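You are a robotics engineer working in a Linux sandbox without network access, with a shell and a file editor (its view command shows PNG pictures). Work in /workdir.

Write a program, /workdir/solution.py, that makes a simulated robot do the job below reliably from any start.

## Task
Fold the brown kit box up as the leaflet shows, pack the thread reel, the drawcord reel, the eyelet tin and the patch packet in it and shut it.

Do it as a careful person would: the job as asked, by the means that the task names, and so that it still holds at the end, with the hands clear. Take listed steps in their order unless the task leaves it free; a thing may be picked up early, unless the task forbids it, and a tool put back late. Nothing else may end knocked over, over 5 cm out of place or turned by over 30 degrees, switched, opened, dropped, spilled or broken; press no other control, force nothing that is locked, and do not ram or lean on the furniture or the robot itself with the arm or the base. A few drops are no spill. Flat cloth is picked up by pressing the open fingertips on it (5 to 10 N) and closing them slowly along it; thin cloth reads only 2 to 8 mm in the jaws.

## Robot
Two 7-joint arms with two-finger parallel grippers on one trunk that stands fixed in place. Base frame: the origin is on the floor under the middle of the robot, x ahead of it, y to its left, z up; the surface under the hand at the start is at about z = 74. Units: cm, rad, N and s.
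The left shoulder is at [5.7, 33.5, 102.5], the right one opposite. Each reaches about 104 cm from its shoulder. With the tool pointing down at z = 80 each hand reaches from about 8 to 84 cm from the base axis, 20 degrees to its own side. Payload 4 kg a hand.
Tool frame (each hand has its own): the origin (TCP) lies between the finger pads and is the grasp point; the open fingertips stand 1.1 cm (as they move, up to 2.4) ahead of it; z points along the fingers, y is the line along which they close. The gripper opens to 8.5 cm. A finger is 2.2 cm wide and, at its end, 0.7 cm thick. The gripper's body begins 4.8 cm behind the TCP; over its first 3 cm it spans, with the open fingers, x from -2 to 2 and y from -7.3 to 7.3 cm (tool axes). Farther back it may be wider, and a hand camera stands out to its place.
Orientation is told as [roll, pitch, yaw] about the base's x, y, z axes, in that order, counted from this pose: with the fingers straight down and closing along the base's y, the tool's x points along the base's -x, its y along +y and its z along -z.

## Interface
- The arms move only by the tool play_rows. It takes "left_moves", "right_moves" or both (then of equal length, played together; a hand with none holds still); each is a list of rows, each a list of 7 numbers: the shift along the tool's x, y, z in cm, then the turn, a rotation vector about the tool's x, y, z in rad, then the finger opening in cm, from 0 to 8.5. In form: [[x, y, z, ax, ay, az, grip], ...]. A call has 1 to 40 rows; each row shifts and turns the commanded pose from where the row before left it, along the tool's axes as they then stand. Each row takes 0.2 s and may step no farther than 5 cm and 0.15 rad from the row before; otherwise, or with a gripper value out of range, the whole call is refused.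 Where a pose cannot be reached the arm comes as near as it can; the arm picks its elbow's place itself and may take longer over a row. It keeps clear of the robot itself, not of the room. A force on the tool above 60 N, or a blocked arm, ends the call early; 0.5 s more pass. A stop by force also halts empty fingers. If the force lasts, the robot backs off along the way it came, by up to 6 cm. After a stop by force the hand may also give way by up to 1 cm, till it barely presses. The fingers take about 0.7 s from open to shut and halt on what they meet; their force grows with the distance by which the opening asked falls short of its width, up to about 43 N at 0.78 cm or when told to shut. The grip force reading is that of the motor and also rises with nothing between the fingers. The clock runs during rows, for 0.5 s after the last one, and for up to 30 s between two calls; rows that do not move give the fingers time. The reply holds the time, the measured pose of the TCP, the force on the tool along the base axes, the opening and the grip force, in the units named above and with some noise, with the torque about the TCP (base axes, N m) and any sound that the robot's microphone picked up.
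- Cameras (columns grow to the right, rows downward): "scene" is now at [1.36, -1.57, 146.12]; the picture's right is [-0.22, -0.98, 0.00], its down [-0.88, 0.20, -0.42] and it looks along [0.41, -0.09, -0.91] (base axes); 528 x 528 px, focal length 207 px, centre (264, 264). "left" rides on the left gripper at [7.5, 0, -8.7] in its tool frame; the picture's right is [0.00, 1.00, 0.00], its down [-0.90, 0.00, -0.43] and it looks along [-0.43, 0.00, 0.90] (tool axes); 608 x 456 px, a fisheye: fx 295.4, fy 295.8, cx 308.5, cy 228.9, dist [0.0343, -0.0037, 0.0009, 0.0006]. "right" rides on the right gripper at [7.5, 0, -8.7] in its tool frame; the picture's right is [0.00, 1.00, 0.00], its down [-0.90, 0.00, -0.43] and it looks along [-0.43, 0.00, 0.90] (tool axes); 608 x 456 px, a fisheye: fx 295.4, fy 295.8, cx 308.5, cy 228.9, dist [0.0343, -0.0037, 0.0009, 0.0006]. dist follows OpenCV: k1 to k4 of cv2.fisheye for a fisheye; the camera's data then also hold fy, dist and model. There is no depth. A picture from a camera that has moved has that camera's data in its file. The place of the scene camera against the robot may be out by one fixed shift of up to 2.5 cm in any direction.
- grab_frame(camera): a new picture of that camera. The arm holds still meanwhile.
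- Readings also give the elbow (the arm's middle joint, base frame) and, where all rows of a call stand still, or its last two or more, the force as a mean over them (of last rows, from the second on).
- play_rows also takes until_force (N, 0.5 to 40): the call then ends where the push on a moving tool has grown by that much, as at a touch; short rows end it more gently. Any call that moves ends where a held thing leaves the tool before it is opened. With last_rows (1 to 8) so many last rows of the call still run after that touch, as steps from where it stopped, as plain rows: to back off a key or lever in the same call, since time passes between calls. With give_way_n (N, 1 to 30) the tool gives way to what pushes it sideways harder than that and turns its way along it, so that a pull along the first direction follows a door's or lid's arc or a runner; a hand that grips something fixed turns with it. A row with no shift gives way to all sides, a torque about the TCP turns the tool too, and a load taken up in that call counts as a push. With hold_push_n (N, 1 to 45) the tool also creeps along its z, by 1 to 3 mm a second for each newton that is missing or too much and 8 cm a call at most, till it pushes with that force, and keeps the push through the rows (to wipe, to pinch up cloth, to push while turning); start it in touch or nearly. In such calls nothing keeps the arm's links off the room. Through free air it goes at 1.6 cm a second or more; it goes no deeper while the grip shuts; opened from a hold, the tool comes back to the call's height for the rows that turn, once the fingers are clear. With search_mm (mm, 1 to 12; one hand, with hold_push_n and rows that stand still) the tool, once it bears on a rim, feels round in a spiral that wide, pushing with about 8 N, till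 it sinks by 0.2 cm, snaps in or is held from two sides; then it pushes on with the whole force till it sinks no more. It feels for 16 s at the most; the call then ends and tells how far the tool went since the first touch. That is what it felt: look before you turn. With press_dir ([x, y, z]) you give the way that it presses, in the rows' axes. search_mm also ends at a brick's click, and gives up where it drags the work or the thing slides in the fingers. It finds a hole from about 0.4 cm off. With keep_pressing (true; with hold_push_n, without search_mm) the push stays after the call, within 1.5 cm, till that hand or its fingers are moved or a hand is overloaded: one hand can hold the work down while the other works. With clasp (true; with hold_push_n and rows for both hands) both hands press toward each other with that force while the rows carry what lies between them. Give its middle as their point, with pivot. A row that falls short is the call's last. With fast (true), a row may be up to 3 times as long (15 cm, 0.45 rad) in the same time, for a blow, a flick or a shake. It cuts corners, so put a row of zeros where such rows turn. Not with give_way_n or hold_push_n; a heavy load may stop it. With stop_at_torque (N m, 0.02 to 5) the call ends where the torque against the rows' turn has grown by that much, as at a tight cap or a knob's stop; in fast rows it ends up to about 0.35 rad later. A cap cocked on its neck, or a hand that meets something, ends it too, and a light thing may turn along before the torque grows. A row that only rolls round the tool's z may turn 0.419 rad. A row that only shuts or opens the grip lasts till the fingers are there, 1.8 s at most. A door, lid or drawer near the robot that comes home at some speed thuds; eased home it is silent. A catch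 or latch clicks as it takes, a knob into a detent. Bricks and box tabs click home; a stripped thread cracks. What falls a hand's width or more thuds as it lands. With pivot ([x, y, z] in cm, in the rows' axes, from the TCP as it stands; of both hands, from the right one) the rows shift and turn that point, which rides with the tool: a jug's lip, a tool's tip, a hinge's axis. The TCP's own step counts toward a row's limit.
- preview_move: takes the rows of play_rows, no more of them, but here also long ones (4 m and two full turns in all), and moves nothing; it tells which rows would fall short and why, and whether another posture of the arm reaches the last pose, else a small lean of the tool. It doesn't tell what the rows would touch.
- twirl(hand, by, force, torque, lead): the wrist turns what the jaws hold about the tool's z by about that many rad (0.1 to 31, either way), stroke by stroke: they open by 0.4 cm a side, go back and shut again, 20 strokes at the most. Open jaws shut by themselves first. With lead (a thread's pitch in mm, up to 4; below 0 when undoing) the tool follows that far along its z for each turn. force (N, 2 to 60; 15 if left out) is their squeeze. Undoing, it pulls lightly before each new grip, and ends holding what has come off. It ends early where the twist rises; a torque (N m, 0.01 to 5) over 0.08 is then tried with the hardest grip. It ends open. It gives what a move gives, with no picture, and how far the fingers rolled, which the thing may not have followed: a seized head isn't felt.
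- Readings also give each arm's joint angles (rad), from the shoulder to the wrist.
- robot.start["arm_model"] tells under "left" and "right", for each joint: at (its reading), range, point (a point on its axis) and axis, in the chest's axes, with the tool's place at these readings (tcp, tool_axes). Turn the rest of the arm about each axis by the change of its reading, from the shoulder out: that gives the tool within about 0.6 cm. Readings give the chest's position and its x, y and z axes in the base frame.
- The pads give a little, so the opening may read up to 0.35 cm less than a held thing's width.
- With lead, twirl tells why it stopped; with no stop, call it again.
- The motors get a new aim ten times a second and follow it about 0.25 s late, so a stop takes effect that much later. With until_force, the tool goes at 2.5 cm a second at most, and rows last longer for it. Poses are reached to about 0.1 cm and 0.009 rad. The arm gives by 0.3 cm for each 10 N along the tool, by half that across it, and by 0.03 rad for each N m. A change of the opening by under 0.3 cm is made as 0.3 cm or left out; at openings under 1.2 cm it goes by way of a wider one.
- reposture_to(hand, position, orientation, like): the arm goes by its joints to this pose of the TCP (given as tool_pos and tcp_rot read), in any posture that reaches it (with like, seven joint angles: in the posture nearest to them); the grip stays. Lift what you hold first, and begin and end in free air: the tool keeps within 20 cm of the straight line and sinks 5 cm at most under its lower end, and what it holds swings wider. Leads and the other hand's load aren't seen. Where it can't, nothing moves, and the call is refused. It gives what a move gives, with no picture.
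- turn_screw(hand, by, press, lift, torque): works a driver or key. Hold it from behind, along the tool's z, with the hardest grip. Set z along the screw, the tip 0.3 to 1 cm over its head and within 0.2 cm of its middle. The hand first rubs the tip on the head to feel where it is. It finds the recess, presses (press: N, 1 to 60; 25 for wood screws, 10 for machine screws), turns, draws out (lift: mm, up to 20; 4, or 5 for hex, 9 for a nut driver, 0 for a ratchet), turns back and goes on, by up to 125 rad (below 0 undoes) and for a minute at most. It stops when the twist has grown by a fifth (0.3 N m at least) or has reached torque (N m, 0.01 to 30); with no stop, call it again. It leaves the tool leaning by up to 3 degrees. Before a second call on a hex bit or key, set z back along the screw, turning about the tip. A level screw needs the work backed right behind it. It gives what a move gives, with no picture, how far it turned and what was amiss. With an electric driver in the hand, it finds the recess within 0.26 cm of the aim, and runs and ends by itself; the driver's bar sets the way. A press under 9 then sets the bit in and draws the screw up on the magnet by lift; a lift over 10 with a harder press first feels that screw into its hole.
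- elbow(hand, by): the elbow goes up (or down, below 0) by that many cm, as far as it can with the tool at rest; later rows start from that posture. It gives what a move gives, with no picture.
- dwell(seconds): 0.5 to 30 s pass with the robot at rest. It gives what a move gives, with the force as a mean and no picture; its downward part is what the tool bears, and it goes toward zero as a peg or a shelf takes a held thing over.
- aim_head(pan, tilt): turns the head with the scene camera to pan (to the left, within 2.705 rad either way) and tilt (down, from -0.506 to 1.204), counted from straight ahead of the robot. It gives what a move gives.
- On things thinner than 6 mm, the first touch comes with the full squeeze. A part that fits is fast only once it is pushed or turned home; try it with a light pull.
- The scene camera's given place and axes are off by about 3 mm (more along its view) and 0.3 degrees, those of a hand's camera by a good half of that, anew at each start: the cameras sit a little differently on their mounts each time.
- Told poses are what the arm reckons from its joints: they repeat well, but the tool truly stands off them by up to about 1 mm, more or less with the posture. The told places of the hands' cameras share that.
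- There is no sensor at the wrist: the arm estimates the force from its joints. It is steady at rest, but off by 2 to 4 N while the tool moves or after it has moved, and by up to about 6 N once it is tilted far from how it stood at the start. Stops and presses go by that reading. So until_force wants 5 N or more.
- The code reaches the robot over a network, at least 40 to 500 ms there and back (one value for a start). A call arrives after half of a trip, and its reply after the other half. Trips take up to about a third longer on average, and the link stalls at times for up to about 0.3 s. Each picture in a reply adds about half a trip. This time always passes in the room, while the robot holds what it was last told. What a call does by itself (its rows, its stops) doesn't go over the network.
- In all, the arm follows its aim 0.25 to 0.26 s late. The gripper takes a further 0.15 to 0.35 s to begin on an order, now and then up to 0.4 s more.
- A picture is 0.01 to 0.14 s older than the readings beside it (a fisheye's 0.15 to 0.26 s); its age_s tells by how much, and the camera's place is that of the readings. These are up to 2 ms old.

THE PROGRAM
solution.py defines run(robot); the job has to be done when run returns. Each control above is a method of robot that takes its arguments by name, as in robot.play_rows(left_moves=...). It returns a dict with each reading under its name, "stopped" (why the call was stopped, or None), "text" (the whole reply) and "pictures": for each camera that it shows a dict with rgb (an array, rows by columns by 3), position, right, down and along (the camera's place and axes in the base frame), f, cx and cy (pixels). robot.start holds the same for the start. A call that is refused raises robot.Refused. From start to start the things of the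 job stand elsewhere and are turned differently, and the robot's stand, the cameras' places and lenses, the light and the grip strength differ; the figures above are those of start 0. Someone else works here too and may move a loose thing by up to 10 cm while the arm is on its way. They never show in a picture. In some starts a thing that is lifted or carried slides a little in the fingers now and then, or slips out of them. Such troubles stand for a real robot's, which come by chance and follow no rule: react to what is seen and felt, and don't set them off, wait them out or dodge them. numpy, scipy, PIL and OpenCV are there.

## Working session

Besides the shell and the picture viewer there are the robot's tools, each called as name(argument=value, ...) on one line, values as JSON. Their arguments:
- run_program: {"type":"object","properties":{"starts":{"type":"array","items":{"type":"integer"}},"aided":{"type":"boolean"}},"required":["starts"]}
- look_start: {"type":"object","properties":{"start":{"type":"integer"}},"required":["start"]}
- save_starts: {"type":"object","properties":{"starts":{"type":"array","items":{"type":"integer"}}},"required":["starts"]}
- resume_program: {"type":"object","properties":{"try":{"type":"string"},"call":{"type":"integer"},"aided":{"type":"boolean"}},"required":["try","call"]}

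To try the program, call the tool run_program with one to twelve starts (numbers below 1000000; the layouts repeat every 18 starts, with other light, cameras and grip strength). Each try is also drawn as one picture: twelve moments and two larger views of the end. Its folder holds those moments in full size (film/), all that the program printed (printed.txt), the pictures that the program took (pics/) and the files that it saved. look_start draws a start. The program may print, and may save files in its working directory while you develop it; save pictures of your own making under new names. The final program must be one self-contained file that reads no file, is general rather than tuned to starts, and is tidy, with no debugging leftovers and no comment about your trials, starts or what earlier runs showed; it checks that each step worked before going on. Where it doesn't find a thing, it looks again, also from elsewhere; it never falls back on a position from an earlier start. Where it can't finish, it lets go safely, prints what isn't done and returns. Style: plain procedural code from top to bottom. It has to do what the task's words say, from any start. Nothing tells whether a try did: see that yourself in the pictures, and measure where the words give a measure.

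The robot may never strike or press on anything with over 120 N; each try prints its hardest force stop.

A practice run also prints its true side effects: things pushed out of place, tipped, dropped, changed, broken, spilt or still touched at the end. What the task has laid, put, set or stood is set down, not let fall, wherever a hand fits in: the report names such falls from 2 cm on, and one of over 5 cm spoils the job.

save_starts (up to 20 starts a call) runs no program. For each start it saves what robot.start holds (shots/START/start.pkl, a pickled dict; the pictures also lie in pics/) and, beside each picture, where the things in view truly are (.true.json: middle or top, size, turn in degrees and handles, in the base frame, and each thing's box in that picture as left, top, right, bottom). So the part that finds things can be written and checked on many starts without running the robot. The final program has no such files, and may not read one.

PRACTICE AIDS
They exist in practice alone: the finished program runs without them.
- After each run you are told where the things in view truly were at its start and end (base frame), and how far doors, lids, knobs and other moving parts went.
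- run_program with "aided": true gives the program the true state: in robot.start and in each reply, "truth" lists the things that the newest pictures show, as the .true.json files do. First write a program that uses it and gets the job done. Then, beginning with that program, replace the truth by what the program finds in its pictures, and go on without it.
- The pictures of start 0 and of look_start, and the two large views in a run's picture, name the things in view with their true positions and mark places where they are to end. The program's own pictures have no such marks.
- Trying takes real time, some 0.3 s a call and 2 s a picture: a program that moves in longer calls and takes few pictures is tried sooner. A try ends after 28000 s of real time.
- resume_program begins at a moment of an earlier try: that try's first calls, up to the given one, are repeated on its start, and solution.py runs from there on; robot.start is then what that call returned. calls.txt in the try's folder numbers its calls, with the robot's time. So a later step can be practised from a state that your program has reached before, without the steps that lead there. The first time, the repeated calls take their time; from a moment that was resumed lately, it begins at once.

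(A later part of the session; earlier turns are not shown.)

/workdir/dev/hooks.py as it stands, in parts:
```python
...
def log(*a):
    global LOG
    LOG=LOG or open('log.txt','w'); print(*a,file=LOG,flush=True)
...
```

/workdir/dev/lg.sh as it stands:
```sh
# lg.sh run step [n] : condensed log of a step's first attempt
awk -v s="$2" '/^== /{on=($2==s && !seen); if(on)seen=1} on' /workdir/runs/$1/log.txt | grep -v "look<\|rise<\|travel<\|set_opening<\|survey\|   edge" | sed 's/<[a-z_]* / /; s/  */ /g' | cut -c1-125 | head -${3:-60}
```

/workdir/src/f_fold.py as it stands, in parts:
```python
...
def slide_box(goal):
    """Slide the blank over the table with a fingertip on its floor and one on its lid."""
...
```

run_program(starts=[46,50,51,52,36,40], aided=true)

```text
start 46: the program ran to its end; ended at 922 s after 371 calls; force stops 0; side effects: none; picture: runs/069_start46/film.png
truly, at the start (base frame, cm): brown kit box middle [45.2, -14.3, 74.1], turned 175.0 degrees; thread reel middle [42.1, 9.5, 75.6], turned 64.0 degrees; brown kit box inside top [45.2, -14.5, 74.3], turned 175.0 degrees; drawcord reel middle [51.8, 15.3, 75.2], turned 101.0 degrees; eyelet tin middle [40.6, 18.4, 75.0], turned -86.0 degrees; patch packet middle [49.4, 8.3, 75.1], turned -83.0 degrees; brown kit box left side middle [55.4, -15.1, 74.1], turned to -0.0 degrees (shut 90.0, open 0.0); brown kit box left back ear middle [54.5, -25.8, 74.1], turned to 0.0 degrees (shut 90.0, open 0.0); brown kit box left front ear middle [56.3, -4.4, 74.1], turned to -0.0 degrees (shut 90.0, open 0.0); brown kit box back wall middle [44.3, -25.0, 74.1], turned to -0.0 degrees (shut 90.0, open 0.0); brown kit box front wall middle [46.1, -3.6, 74.1], turned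 to -0.0 degrees (shut 90.0, open 0.0); brown kit box wall top middle [46.3, -0.7, 74.1], turned to -0.0 degrees (shut 90.0, open 0.0); brown kit box right side middle [35.0, -13.4, 74.1], turned to -0.0 degrees (shut 90.0, open 0.0); brown kit box inner wall middle [46.6, 2.1, 74.1], turned to 0.0 degrees (shut 90.0, open 0.0); leaflet middle [78.7, -22.0, 87.3], turned -89.0 degrees; brown kit box right back ear middle [34.2, -24.1, 74.1], turned to 0.0 degrees (shut 90.0, open 0.0)
truly, at the end (base frame, cm): brown kit box middle [46.4, -17.0, 74.1], turned 180.0 degrees; brown kit box inside top [46.4, -17.1, 74.3], turned 180.0 degrees; brown kit box lid middle [46.3, -17.7, 79.1], turned to 93.2 degrees (shut 90.0, open 0.0); brown kit box wall top middle [46.4, -9.1, 79.2], turned to 91.5 degrees (shut 90.0, open 0.0); brown kit box lid flap middle [46.4, -9.9, 76.9], turned to 86.5 degrees (shut 90.0, open 0.0); brown kit box inner wall middle [46.4, -9.5, 76.7], turned to 87.7 degrees (shut 90.0, open 0.0); brown kit box front wall middle [46.4, -8.8, 76.7], turned to 89.5 degrees (shut 90.0, open 0.0); brown kit box right lid wing middle [39.3, -17.3, 77.2], turned to 94.2 degrees (shut 90.0, open 0.0); brown kit box right side middle [38.7, -16.9, 76.7], turned to 90.8 degrees (shut 90.0, open 0.0); brown kit box left lid wing middle [53.5, -17.4, 77.2], turned to 91.8 degrees (shut 90.0, open 0.0); brown kit box left side middle [54.0, -17.0, 76.7], turned to 90.8 degrees (shut 90.0, open 0.0); brown kit box back wall middle [46.3, -25.2, 76.7], turned to 87.6 degrees (shut 90.0, open 0.0); leaflet middle [78.7, -22.0, 87.3], turned -89.0 degrees
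truly, parts that move: brown kit box left side turns from 90 (shut) to 0 (open) degrees: -0 at the start, -0 to 152.5 on the way, 90.8 at the end; brown kit box left back ear turns from 90 (shut) to 0 (open) degrees: 0 at the start, -50.2 to 153.4 on the way, 88 at the end; brown kit box left front ear turns from 90 (shut) to 0 (open) degrees: -0 at the start, -50.2 to 147.9 on the way, 89.6 at the end; brown kit box back wall turns from 90 (shut) to 0 (open) degrees: -0 at the start, -0 to 90.5 on the way, 87.6 at the end; brown kit box front wall turns from 90 (shut) to 0 (open) degrees: -0 at the start, -0.1 to 90.7 on the way, 89.5 at the end; brown kit box wall top turns from 90 (shut) to 0 (open) degrees: -0 at the start, -0 to 95.1 on the way, 91.5 at the end; brown kit box right side turns from 90 (shut) to 0 (open) degrees: -0 at the start, -0 to 157.9 on the way, 90.8 at the end; brown kit box inner wall turns from 90 (shut) to 0 (open) degrees: 0 at the start, 0 to 136.9 on the way, 87.7 at the end
Trying to pack the thread reel: the thread reel was not caught
The box is folded, packed and shut.

start 50: the program ran to its end; ended at 1066 s after 394 calls; force stops 0; side effects: none; picture: runs/069_start50/film.png
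truly, at the start (base frame, cm): brown kit box middle [42.9, -19.4, 74.1], turned 153.0 degrees; thread reel middle [32.5, 14.5, 75.6], turned 92.0 degrees; brown kit box inside top [42.9, -19.6, 74.3], turned 153.0 degrees; drawcord reel middle [46.5, 24.2, 75.2], turned 74.0 degrees; eyelet tin middle [32.9, 22.6, 75.0], turned -115.0 degrees; patch packet middle [45.3, 13.7, 75.1], turned -97.0 degrees; brown kit box right side middle [33.8, -14.8, 74.1], turned to -0.0 degrees (shut 90.0, open 0.0); brown kit box back wall middle [38.1, -29.0, 74.1], turned to -0.0 degrees (shut 90.0, open 0.0); brown kit box front wall middle [47.8, -9.8, 74.1], turned to -0.0 degrees (shut 90.0, open 0.0); brown kit box left side middle [52.1, -24.0, 74.1], turned to -0.0 degrees (shut 90.0, open 0.0); brown kit box wall top middle [49.1, -7.2, 74.1], turned to -0.0 degrees (shut 90.0, open 0.0); brown kit box right back ear middle [29.0, -24.4, 74.1], turned to 0.0 degrees (shut 90.0, open 0.0); brown kit box right front ear middle [38.6, -5.2, 74.1], turned to -0.0 degrees (shut 90.0, open 0.0); red long-sleeved top middle [64.1, 39.3, 76.4], its own corners (two of the hem, then the upper outer ends) [[65.4, 48.9, 74.5], [72.9, 30.7, 74.3], [66.6, 35.0, 74.8], [58.6, 38.7, 74.3]], the middle of its top edge [70.7, 41.7, 74.1], 20% lying open; brown kit box left back ear middle [47.3, -33.5, 74.1], turned to 0.0 degrees (shut 90.0, open 0.0); brown kit box left front ear middle [56.9, -14.4, 74.1], turned to -0.0 degrees (shut 90.0, open 0.0)
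truly, at the end (base frame, cm): brown kit box middle [46.0, -17.8, 74.1], turned 176.0 degrees; brown kit box inside top [46.0, -17.9, 74.3], turned 176.0 degrees; brown kit box lid middle [46.0, -18.5, 79.2], turned to 92.5 degrees (shut 90.0, open 0.0); brown kit box wall top middle [46.5, -9.9, 79.2], turned to 91.0 degrees (shut 90.0, open 0.0); brown kit box lid flap middle [46.4, -10.8, 77.1], turned to 87.2 degrees (shut 90.0, open 0.0); brown kit box front wall middle [46.5, -9.6, 76.7], turned to 89.5 degrees (shut 90.0, open 0.0); brown kit box inner wall middle [46.5, -10.3, 76.7], turned to 88.2 degrees (shut 90.0, open 0.0); brown kit box right lid wing middle [38.9, -17.7, 77.3], turned to 93.7 degrees (shut 90.0, open 0.0); brown kit box left lid wing middle [53.1, -18.6, 77.3], turned to 92.2 degrees (shut 90.0, open 0.0); brown kit box left front ear middle [51.2, -10.2, 76.7], turned to 89.6 degrees (shut 90.0, open 0.0); brown kit box right side middle [38.4, -17.3, 76.7], turned to 90.5 degrees (shut 90.0, open 0.0); brown kit box left side middle [53.6, -18.2, 76.7], turned to 90.3 degrees (shut 90.0, open 0.0); brown kit box back wall middle [45.5, -26.0, 76.7], turned to 87.5 degrees (shut 90.0, open 0.0); brown kit box left back ear middle [50.3, -25.9, 76.7], turned to 89.5 degrees (shut 90.0, open 0.0); leaflet middle [72.8, -10.7, 87.3], turned -97.0 degrees
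truly, parts that move: brown kit box right side turns from 90 (shut) to 0 (open) degrees: -0 at the start, -0 to 158.5 on the way, 90.5 at the end; brown kit box back wall turns from 90 (shut) to 0 (open) degrees: -0 at the start, -0 to 91.2 on the way, 87.5 at the end; brown kit box front wall turns from 90 (shut) to 0 (open) degrees: -0 at the start, -0.1 to 90.7 on the way, 89.5 at the end; brown kit box left side turns from 90 (shut) to 0 (open) degrees: -0 at the start, -0 to 156.7 on the way, 90.3 at the end; brown kit box wall top turns from 90 (shut) to 0 (open) degrees: -0 at the start, -0 to 95 on the way, 91 at the end; brown kit box right back ear turns from 90 (shut) to 0 (open) degrees: 0 at the start, -70.7 to 157.3 on the way, 90.3 at the end; brown kit box right front ear turns from 90 (shut) to 0 (open) degrees: -0 at the start, -70.7 to 147.9 on the way, 89.6 at the end; brown kit box left back ear turns from 90 (shut) to 0 (open) degrees: 0 at the start, -64.7 to 152 on the way, 89.5 at the end
The box is folded, packed and shut.

start 51: the program ran to its end; ended at 1015 s after 377 calls; force stops 0; side effects: none; picture: runs/069_start51/film.png
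truly, at the start (base frame, cm): brown kit box middle [45.3, -21.2, 74.1], turned -167.0 degrees; thread reel middle [36.6, 6.7, 75.6], turned 63.0 degrees; brown kit box inside top [45.4, -21.3, 74.3], turned -167.0 degrees; drawcord reel middle [46.5, 16.6, 75.2], turned 79.0 degrees; eyelet tin middle [38.5, 20.0, 75.0], turned -73.0 degrees; patch packet middle [51.1, 9.0, 75.1], turned -97.0 degrees; brown kit box left side middle [55.3, -18.9, 74.1], turned to -0.0 degrees (shut 90.0, open 0.0); brown kit box left front ear middle [52.9, -8.4, 74.1], turned to -0.0 degrees (shut 90.0, open 0.0); brown kit box front wall middle [43.0, -10.7, 74.1], turned to -0.0 degrees (shut 90.0, open 0.0); brown kit box left back ear middle [57.6, -29.4, 74.1], turned to 0.0 degrees (shut 90.0, open 0.0); brown kit box back wall middle [47.7, -31.6, 74.1], turned to -0.0 degrees (shut 90.0, open 0.0); brown kit box wall top middle [42.4, -7.9, 74.1], turned to -0.0 degrees (shut 90.0, open 0.0); brown kit box right side middle [35.4, -23.4, 74.1], turned to -0.0 degrees (shut 90.0, open 0.0); brown kit box inner wall middle [41.7, -5.1, 74.1], turned to 0.0 degrees (shut 90.0, open 0.0); leaflet middle [78.1, -20.1, 87.3], turned -104.0 degrees; brown kit box right front ear middle [33.0, -12.9, 74.1], turned to -0.0 degrees (shut 90.0, open 0.0)
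truly, at the end (base frame, cm): brown kit box middle [46.8, -17.1, 74.1], turned 180.0 degrees; brown kit box inside top [46.8, -17.3, 74.3], turned 180.0 degrees; brown kit box lid middle [46.8, -17.8, 79.2], turned to 93.0 degrees (shut 90.0, open 0.0); brown kit box wall top middle [46.8, -9.3, 79.2], turned to 91.1 degrees (shut 90.0, open 0.0); brown kit box lid flap middle [46.8, -10.1, 77.0], turned to 86.7 degrees (shut 90.0, open 0.0); brown kit box inner wall middle [46.8, -9.7, 76.7], turned to 88.1 degrees (shut 90.0, open 0.0); brown kit box front wall middle [46.8, -8.9, 76.7], turned to 89.5 degrees (shut 90.0, open 0.0); brown kit box right lid wing middle [39.7, -17.5, 77.2], turned to 93.1 degrees (shut 90.0, open 0.0); brown kit box right side middle [39.2, -17.1, 76.7], turned to 90.9 degrees (shut 90.0, open 0.0); brown kit box left lid wing middle [53.9, -17.6, 77.2], turned to 92.3 degrees (shut 90.0, open 0.0); brown kit box left side middle [54.4, -17.2, 76.7], turned to 90.8 degrees (shut 90.0, open 0.0); brown kit box back wall middle [46.7, -25.4, 76.7], turned to 87.6 degrees (shut 90.0, open 0.0); leaflet middle [78.1, -20.1, 87.3], turned -104.0 degrees
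truly, parts that move: brown kit box left side turns from 90 (shut) to 0 (open) degrees: -0 at the start, -0 to 155.2 on the way, 90.8 at the end; brown kit box left front ear turns from 90 (shut) to 0 (open) degrees: -0 at the start, -59.5 to 147.4 on the way, 89.6 at the end; brown kit box front wall turns from 90 (shut) to 0 (open) degrees: -0 at the start, -0 to 90.7 on the way, 89.5 at the end; brown kit box left back ear turns from 90 (shut) to 0 (open) degrees: 0 at the start, -59.5 to 152.6 on the way, 87.8 at the end; brown kit box back wall turns from 90 (shut) to 0 (open) degrees: -0 at the start, -0 to 91 on the way, 87.6 at the end; brown kit box wall top turns from 90 (shut) to 0 (open) degrees: -0 at the start, -0 to 95.1 on the way, 91.1 at the end; brown kit box right side turns from 90 (shut) to 0 (open) degrees: -0 at the start, -0 to 157.8 on the way, 90.9 at the end; brown kit box inner wall turns from 90 (shut) to 0 (open) degrees: 0 at the start, 0 to 136.9 on the way, 88.1 at the end
Trying to pack the patch packet: the patch packet was not caught
The box is folded, packed and shut.

start 52: the program ran to its end; ended at 1056 s after 400 calls; force stops 0; side effects: none; picture: runs/069_start52/film.png
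truly, at the start (base frame, cm): brown kit box middle [41.4, -27.1, 74.1], turned 168.0 degrees; thread reel middle [33.7, -4.2, 75.6], turned 105.0 degrees; brown kit box inside top [41.3, -27.3, 74.3], turned 168.0 degrees; drawcord reel middle [47.9, 10.0, 75.2], turned 75.0 degrees; eyelet tin middle [32.3, 7.8, 75.0], turned -82.0 degrees; patch packet middle [45.2, -1.2, 75.1], turned -77.0 degrees; brown kit box left side middle [51.3, -29.3, 74.1], turned to -0.0 degrees (shut 90.0, open 0.0); brown kit box left front ear middle [53.6, -18.8, 74.1], turned to -0.0 degrees (shut 90.0, open 0.0); brown kit box front wall middle [43.6, -16.6, 74.1], turned to -0.0 degrees (shut 90.0, open 0.0); red long-sleeved top middle [64.1, 24.3, 76.4], its own corners (two of the hem, then the upper outer ends) [[65.4, 33.9, 74.5], [72.9, 15.7, 74.3], [66.5, 20.0, 74.8], [58.6, 23.8, 74.3]], the middle of its top edge [70.7, 26.7, 74.1], 20% lying open; brown kit box wall top middle [44.2, -13.8, 74.1], turned to -0.0 degrees (shut 90.0, open 0.0); leaflet middle [72.6, -25.5, 87.3], turned -77.0 degrees; brown kit box left back ear middle [49.1, -39.7, 74.1], turned to 0.0 degrees (shut 90.0, open 0.0); brown kit box back wall middle [39.1, -37.6, 74.1], turned to -0.0 degrees (shut 90.0, open 0.0); brown kit box inner wall middle [44.8, -11.0, 74.1], turned to 0.0 degrees (shut 90.0, open 0.0); brown kit box right side middle [31.4, -25.0, 74.1], turned to -0.0 degrees (shut 90.0, open 0.0)
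truly, at the end (base frame, cm): brown kit box middle [42.0, -19.7, 74.1], turned -173.0 degrees; brown kit box inside top [42.0, -19.9, 74.3], turned -173.0 degrees; brown kit box lid middle [42.1, -20.4, 79.2], turned to 92.9 degrees (shut 90.0, open 0.0); brown kit box wall top middle [41.1, -11.9, 79.2], turned to 92.0 degrees (shut 90.0, open 0.0); brown kit box lid flap middle [41.2, -12.7, 77.0], turned to 86.8 degrees (shut 90.0, open 0.0); brown kit box inner wall middle [41.1, -12.3, 76.7], turned to 87.2 degrees (shut 90.0, open 0.0); brown kit box front wall middle [41.1, -11.6, 76.7], turned to 89.5 degrees (shut 90.0, open 0.0); brown kit box left front ear middle [45.8, -11.4, 76.7], turned to 89.6 degrees (shut 90.0, open 0.0); brown kit box left lid wing middle [49.1, -19.3, 77.2], turned to 92.1 degrees (shut 90.0, open 0.0); brown kit box right lid wing middle [35.0, -20.9, 77.2], turned to 93.5 degrees (shut 90.0, open 0.0); brown kit box left side middle [49.6, -18.8, 76.7], turned to 89.8 degrees (shut 90.0, open 0.0); brown kit box right side middle [34.4, -20.6, 76.7], turned to 89.6 degrees (shut 90.0, open 0.0); brown kit box back wall middle [42.9, -27.9, 76.7], turned to 87.5 degrees (shut 90.0, open 0.0); brown kit box left back ear middle [47.7, -26.9, 76.7], turned to 89.5 degrees (shut 90.0, open 0.0); leaflet middle [72.6, -25.5, 87.3], turned -77.0 degrees; red long-sleeved top middle [64.1, 24.3, 76.4], its own corners (two of the hem, then the upper outer ends) [[65.4, 33.9, 74.5], [72.9, 15.7, 74.3], [66.5, 20.0, 74.8], [58.6, 23.8, 74.3]], the middle of its top edge [70.7, 26.7, 74.1], 20% lying open
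truly, parts that move: brown kit box left side turns from 90 (shut) to 0 (open) degrees: -0 at the start, -0 to 155.8 on the way, 89.8 at the end; brown kit box left front ear turns from 90 (shut) to 0 (open) degrees: -0 at the start, -61.6 to 153.4 on the way, 89.6 at the end; brown kit box front wall turns from 90 (shut) to 0 (open) degrees: -0 at the start, -0 to 92.3 on the way, 89.5 at the end; brown kit box wall top turns from 90 (shut) to 0 (open) degrees: -0 at the start, -0 to 95 on the way, 92 at the end; brown kit box left back ear turns from 90 (shut) to 0 (open) degrees: 0 at the start, -61.5 to 149.2 on the way, 89.5 at the end; brown kit box back wall turns from 90 (shut) to 0 (open) degrees: -0 at the start, -0 to 91.2 on the way, 87.5 at the end; brown kit box inner wall turns from 90 (shut) to 0 (open) degrees: 0 at the start, 0 to 124 on the way, 87.2 at the end; brown kit box right side turns from 90 (shut) to 0 (open) degrees: -0 at the start, -0 to 158.1 on the way, 89.6 at the end
Pressing the inner wall home: stopped in row 9 (left hand): the arm was blocked; the commanded pose is now the measured one
Trying to fold and lock the front wall: the inner wall's tabs did not click in
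The box is folded, packed and shut.

start 36: the program ran to its end; ended at 1048 s after 368 calls; force stops 0; side effects: none; picture: runs/069_start36/film.png
truly, at the start (base frame, cm): brown kit box middle [46.1, -20.8, 74.1], turned -167.0 degrees; thread reel middle [33.2, 15.7, 75.6], turned 88.0 degrees; brown kit box inside top [46.1, -21.0, 74.3], turned -167.0 degrees; drawcord reel middle [45.2, 25.2, 75.2], turned 112.0 degrees; eyelet tin middle [35.1, 23.8, 75.0], turned -78.0 degrees; patch packet middle [45.5, 12.3, 75.1], turned -84.0 degrees; brown kit box front wall middle [43.6, -10.4, 74.1], turned to -0.0 degrees (shut 90.0, open 0.0); brown kit box wall top middle [43.0, -7.5, 74.1], turned to -0.0 degrees (shut 90.0, open 0.0); brown kit box inner wall middle [42.3, -4.8, 74.1], turned to 0.0 degrees (shut 90.0, open 0.0); brown kit box right front ear middle [33.7, -12.6, 74.1], turned to -0.0 degrees (shut 90.0, open 0.0); brown kit box left front ear middle [53.6, -8.0, 74.1], turned to -0.0 degrees (shut 90.0, open 0.0); brown kit box right side middle [36.1, -23.1, 74.1], turned to -0.0 degrees (shut 90.0, open 0.0); brown kit box left side middle [56.0, -18.5, 74.1], turned to -0.0 degrees (shut 90.0, open 0.0); leaflet middle [71.7, -18.2, 87.3], turned -83.0 degrees; brown kit box back wall middle [48.5, -31.3, 74.1], turned to -0.0 degrees (shut 90.0, open 0.0); brown kit box right back ear middle [38.5, -33.5, 74.1], turned to 0.0 degrees (shut 90.0, open 0.0)
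truly, at the end (base frame, cm): brown kit box middle [44.1, -19.0, 74.1], turned -176.0 degrees; brown kit box inside top [44.2, -19.2, 74.3], turned -176.0 degrees; brown kit box lid middle [44.2, -19.7, 79.1], turned to 93.2 degrees (shut 90.0, open 0.0); brown kit box wall top middle [43.6, -11.2, 79.2], turned to 91.4 degrees (shut 90.0, open 0.0); brown kit box lid flap middle [43.6, -12.0, 76.9], turned to 86.5 degrees (shut 90.0, open 0.0); brown kit box inner wall middle [43.6, -11.6, 76.7], turned to 87.8 degrees (shut 90.0, open 0.0); brown kit box front wall middle [43.5, -10.8, 76.7], turned to 89.5 degrees (shut 90.0, open 0.0); brown kit box left lid wing middle [51.3, -18.9, 77.2], turned to 92.9 degrees (shut 90.0, open 0.0); brown kit box right lid wing middle [37.1, -19.9, 77.2], turned to 94.1 degrees (shut 90.0, open 0.0); brown kit box left side middle [51.7, -18.4, 76.7], turned to 90.8 degrees (shut 90.0, open 0.0); brown kit box right side middle [36.6, -19.6, 76.7], turned to 91.0 degrees (shut 90.0, open 0.0); brown kit box back wall middle [44.8, -27.2, 76.7], turned to 87.6 degrees (shut 90.0, open 0.0); brown kit box left back ear middle [49.5, -26.5, 76.7], turned to 89.8 degrees (shut 90.0, open 0.0); leaflet middle [71.7, -18.2, 87.3], turned -83.0 degrees
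truly, parts that move: brown kit box front wall turns from 90 (shut) to 0 (open) degrees: -0 at the start, -0.1 to 90.7 on the way, 89.5 at the end; brown kit box wall top turns from 90 (shut) to 0 (open) degrees: -0 at the start, -0 to 95.1 on the way, 91.4 at the end; brown kit box inner wall turns from 90 (shut) to 0 (open) degrees: 0 at the start, 0 to 136.8 on the way, 87.8 at the end; brown kit box right front ear turns from 90 (shut) to 0 (open) degrees: -0 at the start, -65.6 to 149.7 on the way, 89.6 at the end; brown kit box left front ear turns from 90 (shut) to 0 (open) degrees: -0 at the start, -58.7 to 149.2 on the way, 89.6 at the end; brown kit box right side turns from 90 (shut) to 0 (open) degrees: -0 at the start, -0 to 157 on the way, 91 at the end; brown kit box left side turns from 90 (shut) to 0 (open) degrees: -0 at the start, -0 to 155 on the way, 90.8 at the end; brown kit box back wall turns from 90 (shut) to 0 (open) degrees: -0 at the start, -0 to 90.5 on the way, 87.6 at the end
The box is folded, packed and shut.

start 40: the program ran to its end; ended at 1168 s after 430 calls; force stops 0; side effects: none; picture: runs/069_start40/film.png
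truly, at the start (base frame, cm): brown kit box middle [63.2, -22.8, 74.1], turned -169.0 degrees; thread reel middle [58.0, 12.5, 75.6], turned 111.0 degrees; brown kit box inside top [63.3, -23.0, 74.3], turned -169.0 degrees; drawcord reel middle [71.0, 18.9, 75.2], turned 61.0 degrees; eyelet tin middle [59.1, 19.1, 75.0], turned -121.0 degrees; patch packet middle [71.6, 5.5, 75.1], turned -118.0 degrees; brown kit box right side middle [53.2, -24.7, 74.1], turned to -0.0 degrees (shut 90.0, open 0.0); brown kit box right front ear middle [51.2, -14.1, 74.1], turned to -0.0 degrees (shut 90.0, open 0.0); brown kit box right back ear middle [55.2, -35.2, 74.1], turned to 0.0 degrees (shut 90.0, open 0.0); brown kit box front wall middle [61.2, -12.3, 74.1], turned to -0.0 degrees (shut 90.0, open 0.0); brown kit box wall top middle [60.7, -9.4, 74.1], turned to -0.0 degrees (shut 90.0, open 0.0); brown kit box back wall middle [65.2, -33.4, 74.1], turned to -0.0 degrees (shut 90.0, open 0.0); brown kit box inner wall middle [60.2, -6.6, 74.1], turned to 0.0 degrees (shut 90.0, open 0.0); brown kit box right lid wing middle [58.1, -45.4, 74.1], turned to 0.0 degrees (shut 90.0, open 0.0); brown kit box left side middle [73.3, -20.9, 74.1], turned to -0.0 degrees (shut 90.0, open 0.0); brown kit box left front ear middle [71.3, -10.4, 74.1], turned to -0.0 degrees (shut 90.0, open 0.0)
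truly, at the end (base frame, cm): brown kit box middle [59.3, -8.9, 74.1], turned -180.0 degrees; brown kit box inside top [59.3, -9.1, 74.3], turned -180.0 degrees; brown kit box lid middle [59.3, -9.6, 79.1], turned to 93.2 degrees (shut 90.0, open 0.0); brown kit box wall top middle [59.2, -1.1, 79.2], turned to 91.5 degrees (shut 90.0, open 0.0); brown kit box lid flap middle [59.2, -1.9, 77.0], turned to 86.6 degrees (shut 90.0, open 0.0); brown kit box inner wall middle [59.2, -1.5, 76.7], turned to 87.7 degrees (shut 90.0, open 0.0); brown kit box front wall middle [59.2, -0.7, 76.7], turned to 89.5 degrees (shut 90.0, open 0.0); brown kit box right lid wing middle [52.2, -9.3, 77.2], turned to 93.1 degrees (shut 90.0, open 0.0); brown kit box left lid wing middle [66.3, -9.3, 77.2], turned to 93.5 degrees (shut 90.0, open 0.0); brown kit box right side middle [51.6, -8.9, 76.7], turned to 91.0 degrees (shut 90.0, open 0.0); brown kit box left side middle [66.9, -8.9, 76.7], turned to 90.8 degrees (shut 90.0, open 0.0); brown kit box back wall middle [59.3, -17.2, 76.7], turned to 87.6 degrees (shut 90.0, open 0.0); leaflet middle [96.0, -20.4, 87.3], turned -89.0 degrees
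truly, parts that move: brown kit box right side turns from 90 (shut) to 0 (open) degrees: -0 at the start, -0.1 to 158.5 on the way, 91 at the end; brown kit box right front ear turns from 90 (shut) to 0 (open) degrees: -0 at the start, -70.8 to 149.2 on the way, 89.6 at the end; brown kit box right back ear turns from 90 (shut) to 0 (open) degrees: 0 at the start, -70.7 to 151.3 on the way, 90 at the end; brown kit box front wall turns from 90 (shut) to 0 (open) degrees: -0 at the start, -0 to 90.7 on the way, 89.5 at the end; brown kit box wall top turns from 90 (shut) to 0 (open) degrees: -0 at the start, -0 to 95.1 on the way, 91.5 at the end; brown kit box back wall turns from 90 (shut) to 0 (open) degrees: -0 at the start, -0 to 91.2 on the way, 87.6 at the end; brown kit box inner wall turns from 90 (shut) to 0 (open) degrees: 0 at the start, 0 to 138.3 on the way, 87.7 at the end; brown kit box right lid wing turns from 90 (shut) to 0 (open) degrees: 0 at the start, -0.1 to 158.1 on the way, 93.1 at the end
The box is folded, packed and shut.
```

```bash
cd /workdir; cat > dev/rep.sh <<'E'
# rep.sh RUNPREFIX : anomalies per run
for d in /workdir/runs/$1*; do echo "## $(basename $d)"; awk '/^== /{s=$2} /FAILED|STOP|OFF|NOT FOUND|RAISED|SHORT|<<|  H\[/{print s": "$0}' $d/log.txt | grep -v "<<click" | sed 's/<[a-z_]* / /; s/  */ /g; s/box \[[^]]*\] q/q/' | cut -c1-${3:-135} | head -${2:-12}; done
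E
sh dev/rep.sh 069; for s in 46 50 51 52 36 40; do sh dev/lg.sh 069_start$s 14 60 | sed 's/ \(patch\|thread\|drawcord\|eyelet\)=.*//' | grep -A3 "shut_lid left" | tail -3 | sed 's/box \[[^]]*\] //; s/#[0-9]* shut_lid//' | tr '\n' ' ' | cut -c1-170; echo; done
```

```text
## 069_start36
2: q0.31 Nfe=92 Ffe=92 Ns=85 Fs=84 err[0.14 0.29 0.33] OFF {'Nfe': (92, 87), 'Ffe': (92, 87)}
6: q0.29 Nw=6 err[ 0.06 -0.01 0.32] OFF {'Nw': (6, 0)}
13: thing eyelet tin s0.90 [35.82 23.78] err[ 0.72 -0.02] OFF
## 069_start40
1: q0.21 err[-0.04 0.41 -0.34] OFF {}
1: q0.29 Fs=86 err[ 0.15 0.3 -0.49] OFF {'Ffe': (-33, -12), 'Fbe': (-33, -12)}
## 069_start46
0: q0.27 Ns=0 err[0.09 0.44 0.47] OFF {}
1: q0.17 err[0.11 0.44 0.23] OFF {}
1: q0.18 Fs=91 err[ 0.44 -0.26 0.21] OFF {'Ffe': (0, -22), 'Fbe': (0, -22)}
2: q0.17 err[ 0.1 -0.48 0.11] OFF {}
11: FAILED the thread reel was not caught
## 069_start50
0: q0.25 Ns=92 err[ 0.24 0.25 -0.16] OFF {'Nfe': (0, -38), 'Nbe': (0, -38)}
6: q0.29 Nw=6 err[ 0.08 -0.06 -0.08] OFF {'Nw': (6, 0)}
## 069_start51
: q0.22 err[0.1 0.44 0.44] OFF {}
0: q0.24 Ns=3 err[0.12 0.43 0.36] OFF {}
1: q0.26 Fs=91 err[ 0.24 0.31 -0.7 ] OFF {'Ffe': (0, -28), 'Fbe': (0, -28)}
2: q0.21 err[ 0.17 0.43 -0.14] OFF {}
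2: q0.31 Nfe=90 Ffe=90 Ns=88 Fs=85 err[ 0.08 0.43 -0.23] OFF {'Nfe': (90, 84)}
4: q0.25 err[0.24 0.45 0.3 ] OFF {}
10: FAILED the patch packet was not caught
## 069_start52
0: q0.26 Ns=90 err[ 0.16 -0.45 0.15] OFF {}
1: q0.21 Fs=91 err[ 0.3 0.36 -0.63] OFF {'Ffe': (0, -30), 'Fbe': (0, -30)}
4: q0.24 err[0.12 0.01 0.04] OFF {'Ns': (93, 74)}
4: q0.18 err[-0.04 0.11 -0.27] OFF {'Ns': (93, 74)}
4: q0.20 err[ 0.26 -0.01 -0.07] OFF {'Ns': (93, 74)}
4: #158 fold_front l[0. 4. 5.5] F[-1 0 2] Ns=80 Nfe=91 Ffe=90 FW=90 IW=89 STOP stopped in row 9 (left hand): the arm was blocked; the c
4: FAILED the inner wall's tabs did not click in
8: q0.36 Fl=7 err[ 0.04 -0.1 0.09] OFF {'Fl': (7, 0)}
 q0.26 err[-0.09 0.16 -0.12]  l[-0. 6.7 6.7] F[ 1 4 -5] Lid=65 Fl=106  r[ 0. -1.6 7.7] F[-1 -5 5] Lid=72 Fl=115 

 q0.16 err[ 0.12 -0.09 0.44]  l[-0. 6.7 6.7] F[1 4 0] Lid=66 Fl=110  r[-0.1 -1.5 7.5] F[-2 -6 9] Lid=72 Fl=116 

 q0.24 err[0.14 0.1 0.31]  l[-0. 6.8 6.7] F[ 3 2 -1] Lid=66 Fl=105  r[ 0. -1.7 7.7] F[-1 -7 10] Lid=73 Fl=115 box=[ 46.8 -17.2 -0. ] 

 q0.26 err[0.25 0.13 0.41]  l[-0.1 6.6 6.7] F[ 0 -1 0] Fl=109  r[-0. -1.6 7.5] F[ 1 -2 4] Lid=73 Fl=112 

 q0.21 err[ 0.1 -0.03 0.06]  l[-0. 6.7 6.8] F[-2 -1 -2] Fl=109  r[ 0.1 -1.6 7.4] F[ 1 -4 9] Lid=73 Fl=112 

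 q0.25 err[0.13 0.1 0.02]  l[-0. 6.7 6.7] F[ 2 4 -3] Lid=65 Fl=106  r[ 0.1 -1.6 7.8] F[ 0 -2 5] Lid=72 Fl=119 box=[59.3 -8.8 0.3] 
```

```bash
cd /workdir; for s in 51 40; do sh dev/lg.sh 069_start$s 14 60 | sed 's/ \(patch\|thread\|drawcord\|eyelet\)=.*//; s/#[0-9]* //' | sed -n '10,26p' | cut -c1-100; done; sh dev/lg.sh 069_start52 4 70 | sed 's/#[0-9]* //' | cut -c1-110 | sed -n '12,50p'
```

```text
press r[ 0. -1.7 8.2] F[-1 -3 4] Nbe=90 Lid=69
shut_lid left
 box [ 46.9 -17.29 0.4 ] q0.24 err[0.14 0.1 0.31]
shut_lid l[-0. 6.8 6.7] F[ 3 2 -1] Lid=66 Fl=105
shut_lid r[ 0. -1.7 7.7] F[-1 -7 10] Lid=73 Fl=115 box=[ 46.8 -17.2 -0. ]
shut_lid l[-0.1 7.4 6.7] F[ 0 1 -3]r[ 0.1 -1.5 7.4] F[-2 -7 9] Lid=76 Fl=103
shut_lid l[0. 8.8 4.1] F[ 0 -1 0] Lid=79 Fl=97
press r[-0. -0.2 6.9] F[-2 -4 3] Lid=82 Fl=96
press r[0. 1.8 6.6] F[-2 -4 3] Lid=86 Fl=93
press r[0. 4.4 6.2] F[-1 -3 3] Lid=90 Fl=90
press r[-0. 4.9 5.3] F[-2 -4 8] Lid=92 Fl=88
wait dwell
shut_lid r[0. 4.9 7.2] F[-1 -2 1] Fl=87
shut_lid l[-0. 11.4 4.2] F[-1 -2 1]
wait dwell
 box [ 46.85 -16.91 0.05] q0.33 Lid=94 BW=88 err[0.08 0.22 0.3 ]
press r[-0. -1.7 8.3] F[1 2 1] Nbe=90 Lid=68
shut_lid left
 box [59.34 -9.05 -0.1 ] q0.25 err[0.13 0.1 0.02]
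shut_lid l[-0. 6.7 6.7] F[ 2 4 -3] Lid=65 Fl=106
shut_lid r[ 0.1 -1.6 7.8] F[ 0 -2 5] Lid=72 Fl=119 box=[59.3 -8.8 0.3]
shut_lid l[-0. 7.3 6.7] F[ 1 3 -5]r[ 0.2 -1.5 7.5] F[ 0 -2 5] Lid=74 Fl=106
shut_lid l[0. 8.9 4.1] F[ 2 4 -1] Lid=79 Fl=97
press r[-0. -0.2 7. ] F[ 0 1 -1] Lid=82 Fl=96
press r[-0. 1.8 6.7] F[ 2 1 -1] Lid=86 Fl=94
press r[-0. 4.4 6.3] F[2 0 1] Lid=89 Fl=90
press r[0. 5. 5.4] F[2 1 2] Lid=93 Fl=87
wait dwell
shut_lid r[-0. 4.9 7.3] F[ 2 1 -1]
shut_lid l[-0. 11.3 4.2] F[ 1 1 -2]
wait dwell
 box [59.31 -8.86 0.05] q0.32 Lid=93 BW=88 err[ 0.05 0.06 -0.08]
press_down r[ 0. -22. 0.2] F[-2 0 6]
slide_box l[-8.9 0.8 0.8] F[4 0 7]r[ 2.3 -21.4 0.2] F[-3 -4 8] Ns=71 box=[ 37.8 -27.1 0.4]
slide_box l[-9.4 0.9 14.2] F[ 1 -1 0]r[ 2.3 -21.1 13.9] F[-1 0 -1] Ns=74
slide_box left
slide_box right
 box [ 37.88 -27.04 0.7 ] q0.24 err[0.12 0.01 0.04] OFF {'Ns': (93, 74)}
 place front wall [ 37.88 -27.04 0.7 ] [0.8] -> [ 34.13 -28.54 12. ] [1.7, -7.2, 1.2, 8.4, 0.6, 1.4, -2.3]
 margin best_pair left 0.85 [0, 1]
 box [ 37.71 -26.94 0.35] q0.18 err[-0.04 0.11 -0.27] OFF {'Ns': (93, 74)}
take_places r[-0.1 -4. 1.2] F[ 0 2 -2]
press_down r[-0. -4. 0.6] F[-1 1 14]
press_down r[-0. -4. 0.6] F[-2 1 33]
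press_down r[-0. -3.9 0.6] F[-6 -5 39]
 box [ 38.03 -27.01 0.65] q0.20 err[ 0.26 -0.01 -0.07] OFF {'Ns': (93, 74)}
scoop l[ 0.1 17.1 1. ] F[-1 -1 0] w4.96 g0
scoop l[ 0.1 17. 0.3] F[-2 0 6] w5.00 g1
scoop l[ 0.1 16.2 0.2] F[-3 17 9] w5.20 g11
scoop l[ 0.1 15.9 1.8] F[ 0 16 4] w5.17 g9 WT=8 IW=9
scoop l[ 0. 12.5 4.1] F[-1 1 2] w5.00 g1 FW=2 IW=68
scoop l[ 0. 19.7 6. ] F[-1 -1 1] w4.96 g0 FW=0 WT=1 IW=34
fold_front l[ 0. 19.9 1.3] F[-1 -1 0]
press_down r[-0.2 -3.8 0.6] F[-2 3 35]
press_down r[-0.2 -3.8 0.6] F[ 0 7 38]
fold_front l[0. 3.8 6. ] F[-7 1 38] Ns=77 Fs=90 Nfe=102 Ffe=151 FW=92 WT=9 IW=78
fold_front l[0. 4. 5.5] F[-1 0 2] Ns=80 Nfe=91 Ffe=90 FW=90 IW=89 STOP stopped in row 9 (left hand): the arm w
press_down r[-0.1 -3.9 0.6] F[-4 0 28]
press_down r[-0.1 -3.9 0.7] F[-2 5 33] Nfe=90
fold_front l[0.2 3.7 3.3] F[-1 -2 15] Ns=83 Nfe=91 Ffe=91 WT=19 IW=107
fold_front l[0.2 4. 3. ] F[ 1 -8 8] Nfe=89 Ffe=90 FW=89 WT=22 IW=110
 FAILED the inner wall's tabs did not click in
 box [ 38.13 -26.87 0.65] q0.30 FW=54 err[ 0.21 0.22 -0.21]
 thing drawcord reel s1.85 [48.16 9.84] err[ 0.26 -0.16]
 thing patch packet s1.28 [45.64 -1.44] err[ 0.44 -0.24]
 thing thread reel s1.57 [34. -4.2] err[ 0.3 -0. ]
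 thing eyelet tin s1.05 [32.68 7.68] err[ 0.38 -0.12]
```

```bash
cd /workdir; sh dev/lg.sh 069_start46 11 12 | cut -c1-130| tail -7; sh dev/lg.sh 069_start51 10 12 | cut -c1-130 | tail -7; for s in 46 50 51 52 36 40; do python - <<E
import pickle,glob,numpy as np
L=open('runs/069_start$s/log.txt').read().splitlines()
import re
last={}
for l in L:
    for n,v in re.findall(r'(patch|thread|drawcord|eyelet|box)=\[([^]]*)\]',l): last[n]=np.array(v.split(),float)
b=last.pop('box'); print($s,{n:(np.round(v[:2]-b[:2],1).tolist(),v[2:].tolist()) for n,v in last.items()})
E
done
```

```text
#286 pack l[-4.2 27.1 0.5] F[ 2 -1 1] w5.41 g0 thread=[33.5 13.9 75.6 0. ]
#287 pack l[-4.1 27.1 0.5] F[ 2 -1 0] w2.60 g0
 FAILED the thread reel was not caught
 box [ 46.51 -17.34 0.45] q0.39 err[0.13 0.24 0.33]
 thing drawcord reel s1.77 [52. 15.48] err[0.2 0.18]
 thing thread reel s1.29 [33.76 14.16] err[0.26 0.26]
 thing eyelet tin s0.80 [40.96 18.36] err[ 0.36 -0.04]
#279 pack l[ 4.5 26.9 0.5] F[ 0 -2 0] w3.03 g0
 FAILED the patch packet was not caught
 box [ 46.94 -17.6 0.35] q0.42 err[ 0.29 0.22 -0.05]
 thing drawcord reel s1.71 [46.6 16.92] err[0.1 0.32]
 thing patch packet s1.28 [43.84 9.84] err[ 0.44 -0.16]
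 thing thread reel s1.52 [36.76 6.96] err[0.16 0.26]
 thing eyelet tin s1.03 [38.8 20.28] err[0.3 0.28]
46 {'patch': ([-2.9, -3.1], [75.4, 0.0]), 'thread': ([3.4, -3.6], [75.9, 0.0]), 'drawcord': ([3.0, 2.3], [75.5, 0.0]), 'eyelet': ([-3.1, 2.4], [75.3, 0.0])}
50 {'patch': ([-3.1, -2.8], [75.4, 0.0]), 'thread': ([3.2, -3.8], [75.9, 0.0]), 'drawcord': ([3.3, 2.2], [75.5, 0.0]), 'eyelet': ([-3.2, 2.6], [75.3, 0.0])}
51 {'patch': ([-2.8, -3.1], [75.4, 0.0]), 'thread': ([3.3, -3.2], [75.9, 0.0]), 'drawcord': ([3.0, 2.5], [75.5, 0.0]), 'eyelet': ([-3.2, 2.7], [75.3, 0.0])}
52 {'patch': ([-2.5, -3.8], [75.4, 0.0]), 'thread': ([3.7, -3.0], [75.9, 0.0]), 'drawcord': ([2.6, 2.6], [75.5, 0.0]), 'eyelet': ([-3.3, 2.4], [75.3, 0.0])}
36 {'patch': ([-2.9, -3.8], [75.4, 0.0]), 'thread': ([3.3, -3.5], [75.9, 0.0]), 'drawcord': ([2.7, 2.4], [75.5, 0.0]), 'eyelet': ([-3.7, 2.5], [75.3, 0.0])}
40 {'patch': ([-3.0, -3.2], [75.4, 0.0]), 'thread': ([3.2, -3.4], [75.9, 0.0]), 'drawcord': ([2.8, 2.5], [75.5, 0.0]), 'eyelet': ([-3.2, 2.6], [75.3, 0.0])}
```

```bash
cd /workdir; sh dev/lg.sh 069_start52 4 70 | sed 's/#[0-9]* //' | cut -c1-130 | sed -n '1,7p'; grep -h "^== \|place " runs/069_start{52,40,50}/log.txt runs/067_start{22,35}/log.txt | awk '/^== /{s=$2; next}{print s, $0}' | sed 's/  */ /g; s/\] \[[^]]*,.*/]/' | cut -c1-100 | grep -v "^[0-9]* place.*\[[1-9][0-9]*\.[0-9]*\] ->"; grep -c "slide_box.* l\[.*r\[" runs/069*/log.txt
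```

```text
== 4 fold and lock the front wall t=387 call 119
 place front wall [ 41.31 -27.66 -13.3 ] [-1.5] -> [ 33.81 -27.66 9. ] [1.4, -7.6, 0.9, 8.3, -0.3, 1.5, -1.7]
 box [ 41.43 -27.75 -13.1 ] q0.28 err[ 0.06 -0.1 0.04]
slide_box l[0. 2.9 1.3] F[ 0 -1 2]r[ -0. -22. 1.3] F[-1 0 -1]
press_down l[-0. 3. 0.8] F[ 1 -1 1]
press_down l[0.1 3. 0.7] F[-1 0 5]
press_down l[0.1 3. 0.7] F[-2 1 10]
4 place front wall [ 41.31 -27.66 -13.3 ] [-1.5] -> [ 33.81 -27.66 9. ]
4 place front wall [ 37.88 -27.04 0.7 ] [0.8] -> [ 34.13 -28.54 12. ]
4 place front wall [ 38.13 -26.87 0.65] [0.7] -> [ 39.63 -23.87 0. ]
5 place lid [ 38.2 -26.73 0.65] [-1.5] -> [ 41.95 -19.23 6. ]
0 place near side, right hand [ 63.27 -22.66 10.65] [-0.7] -> [ 58.77 -12.16 0. ]
1 place far side, right hand [ 58.87 -12.74 1.2 ] [-0.4] -> [ 58.87 -12.74 -3. ]
2 place front ears [ 59.27 -13.04 0.35] [0.] -> [ 58.52 -11.54 9. ]
4 place front wall [ 59.2 -12.09 7.65] [-1.1] -> [ 58.45 -10.59 18. ]
4 place front wall [ 58.9 -10.86 16.65] [0.3] -> [ 58.9 -10.86 18. ]
5 place lid [ 58.97 -10.71 16.7 ] [-2.4] -> [58.97 -9.21 -3. ]
5 place lid [59.16 -9.41 3.35] [-1.2] -> [59.16 -9.41 -3. ]
5 place lid [59.08 -9.41 -0.35] [0.5] -> [59.08 -9.41 -3. ]
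5 place lid [ 43.28 -19.6 -26.55] [-7.3] -> [ 45.53 -18.1 0. ]
5 place lid [ 43.42 -18.78 -24.6 ] [-6.7] -> [ 45.67 -17.28 0. ]
5 place lid [ 45.62 -17.68 -10.15] [-1.4] -> [ 45.62 -17.68 0. ]
5 place lid [ 45.76 -17.78 -4. ] [0.7] -> [ 45.76 -17.78 0. ]
0 place near side, right hand [ 63.21 -22.62 10.5 ] [-0.5] -> [ 58.71 -12.12 3. ]
1 place far side, right hand [ 58.79 -13.16 4.3 ] [-0.5] -> [ 58.04 -13.16 -6. ]
1 place far side, right hand [ 58.3 -13.27 -2. ] [0.5] -> [ 58.3 -13.27 -6. ]
2 place front ears [ 58.6 -13.56 -3.3 ] [-0.2] -> [ 58.6 -12.06 9. ]
4 place front wall [ 59.01 -12.61 7.65] [-1.2] -> [ 58.26 -11.11 18. ]
4 place front wall [ 58.67 -11.29 16.35] [0.2] -> [ 58.67 -11.29 18. ]
5 place lid [ 58.74 -11.19 16.5 ] [-2.2] -> [58.74 -9.69 -3. ]
5 place lid [ 59.03 -10.03 5.65] [-1.5] -> [ 58.28 -10.03 -3. ]
5 place lid [ 58.48 -10.11 1.15] [0.1] -> [ 58.48 -10.11 -3. ]
5 place lid [ 58.48 -10.18 -0.15] [0.7] -> [ 58.48 -10.18 -3. ]
0 place near side, left hand [ 46.84 -24.68 -20.65] [-0.7] -> [ 51.34 -14.18 0. ]
4 place front wall [ 51.43 -15.37 -4. ] [0.9] -> [ 51.43 -13.87 0. ]
runs/069_start36/log.txt:6
runs/069_start40/log.txt:15
runs/069_start46/log.txt:3
runs/069_start50/log.txt:9
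runs/069_start51/log.txt:3
runs/069_start52/log.txt:6
```

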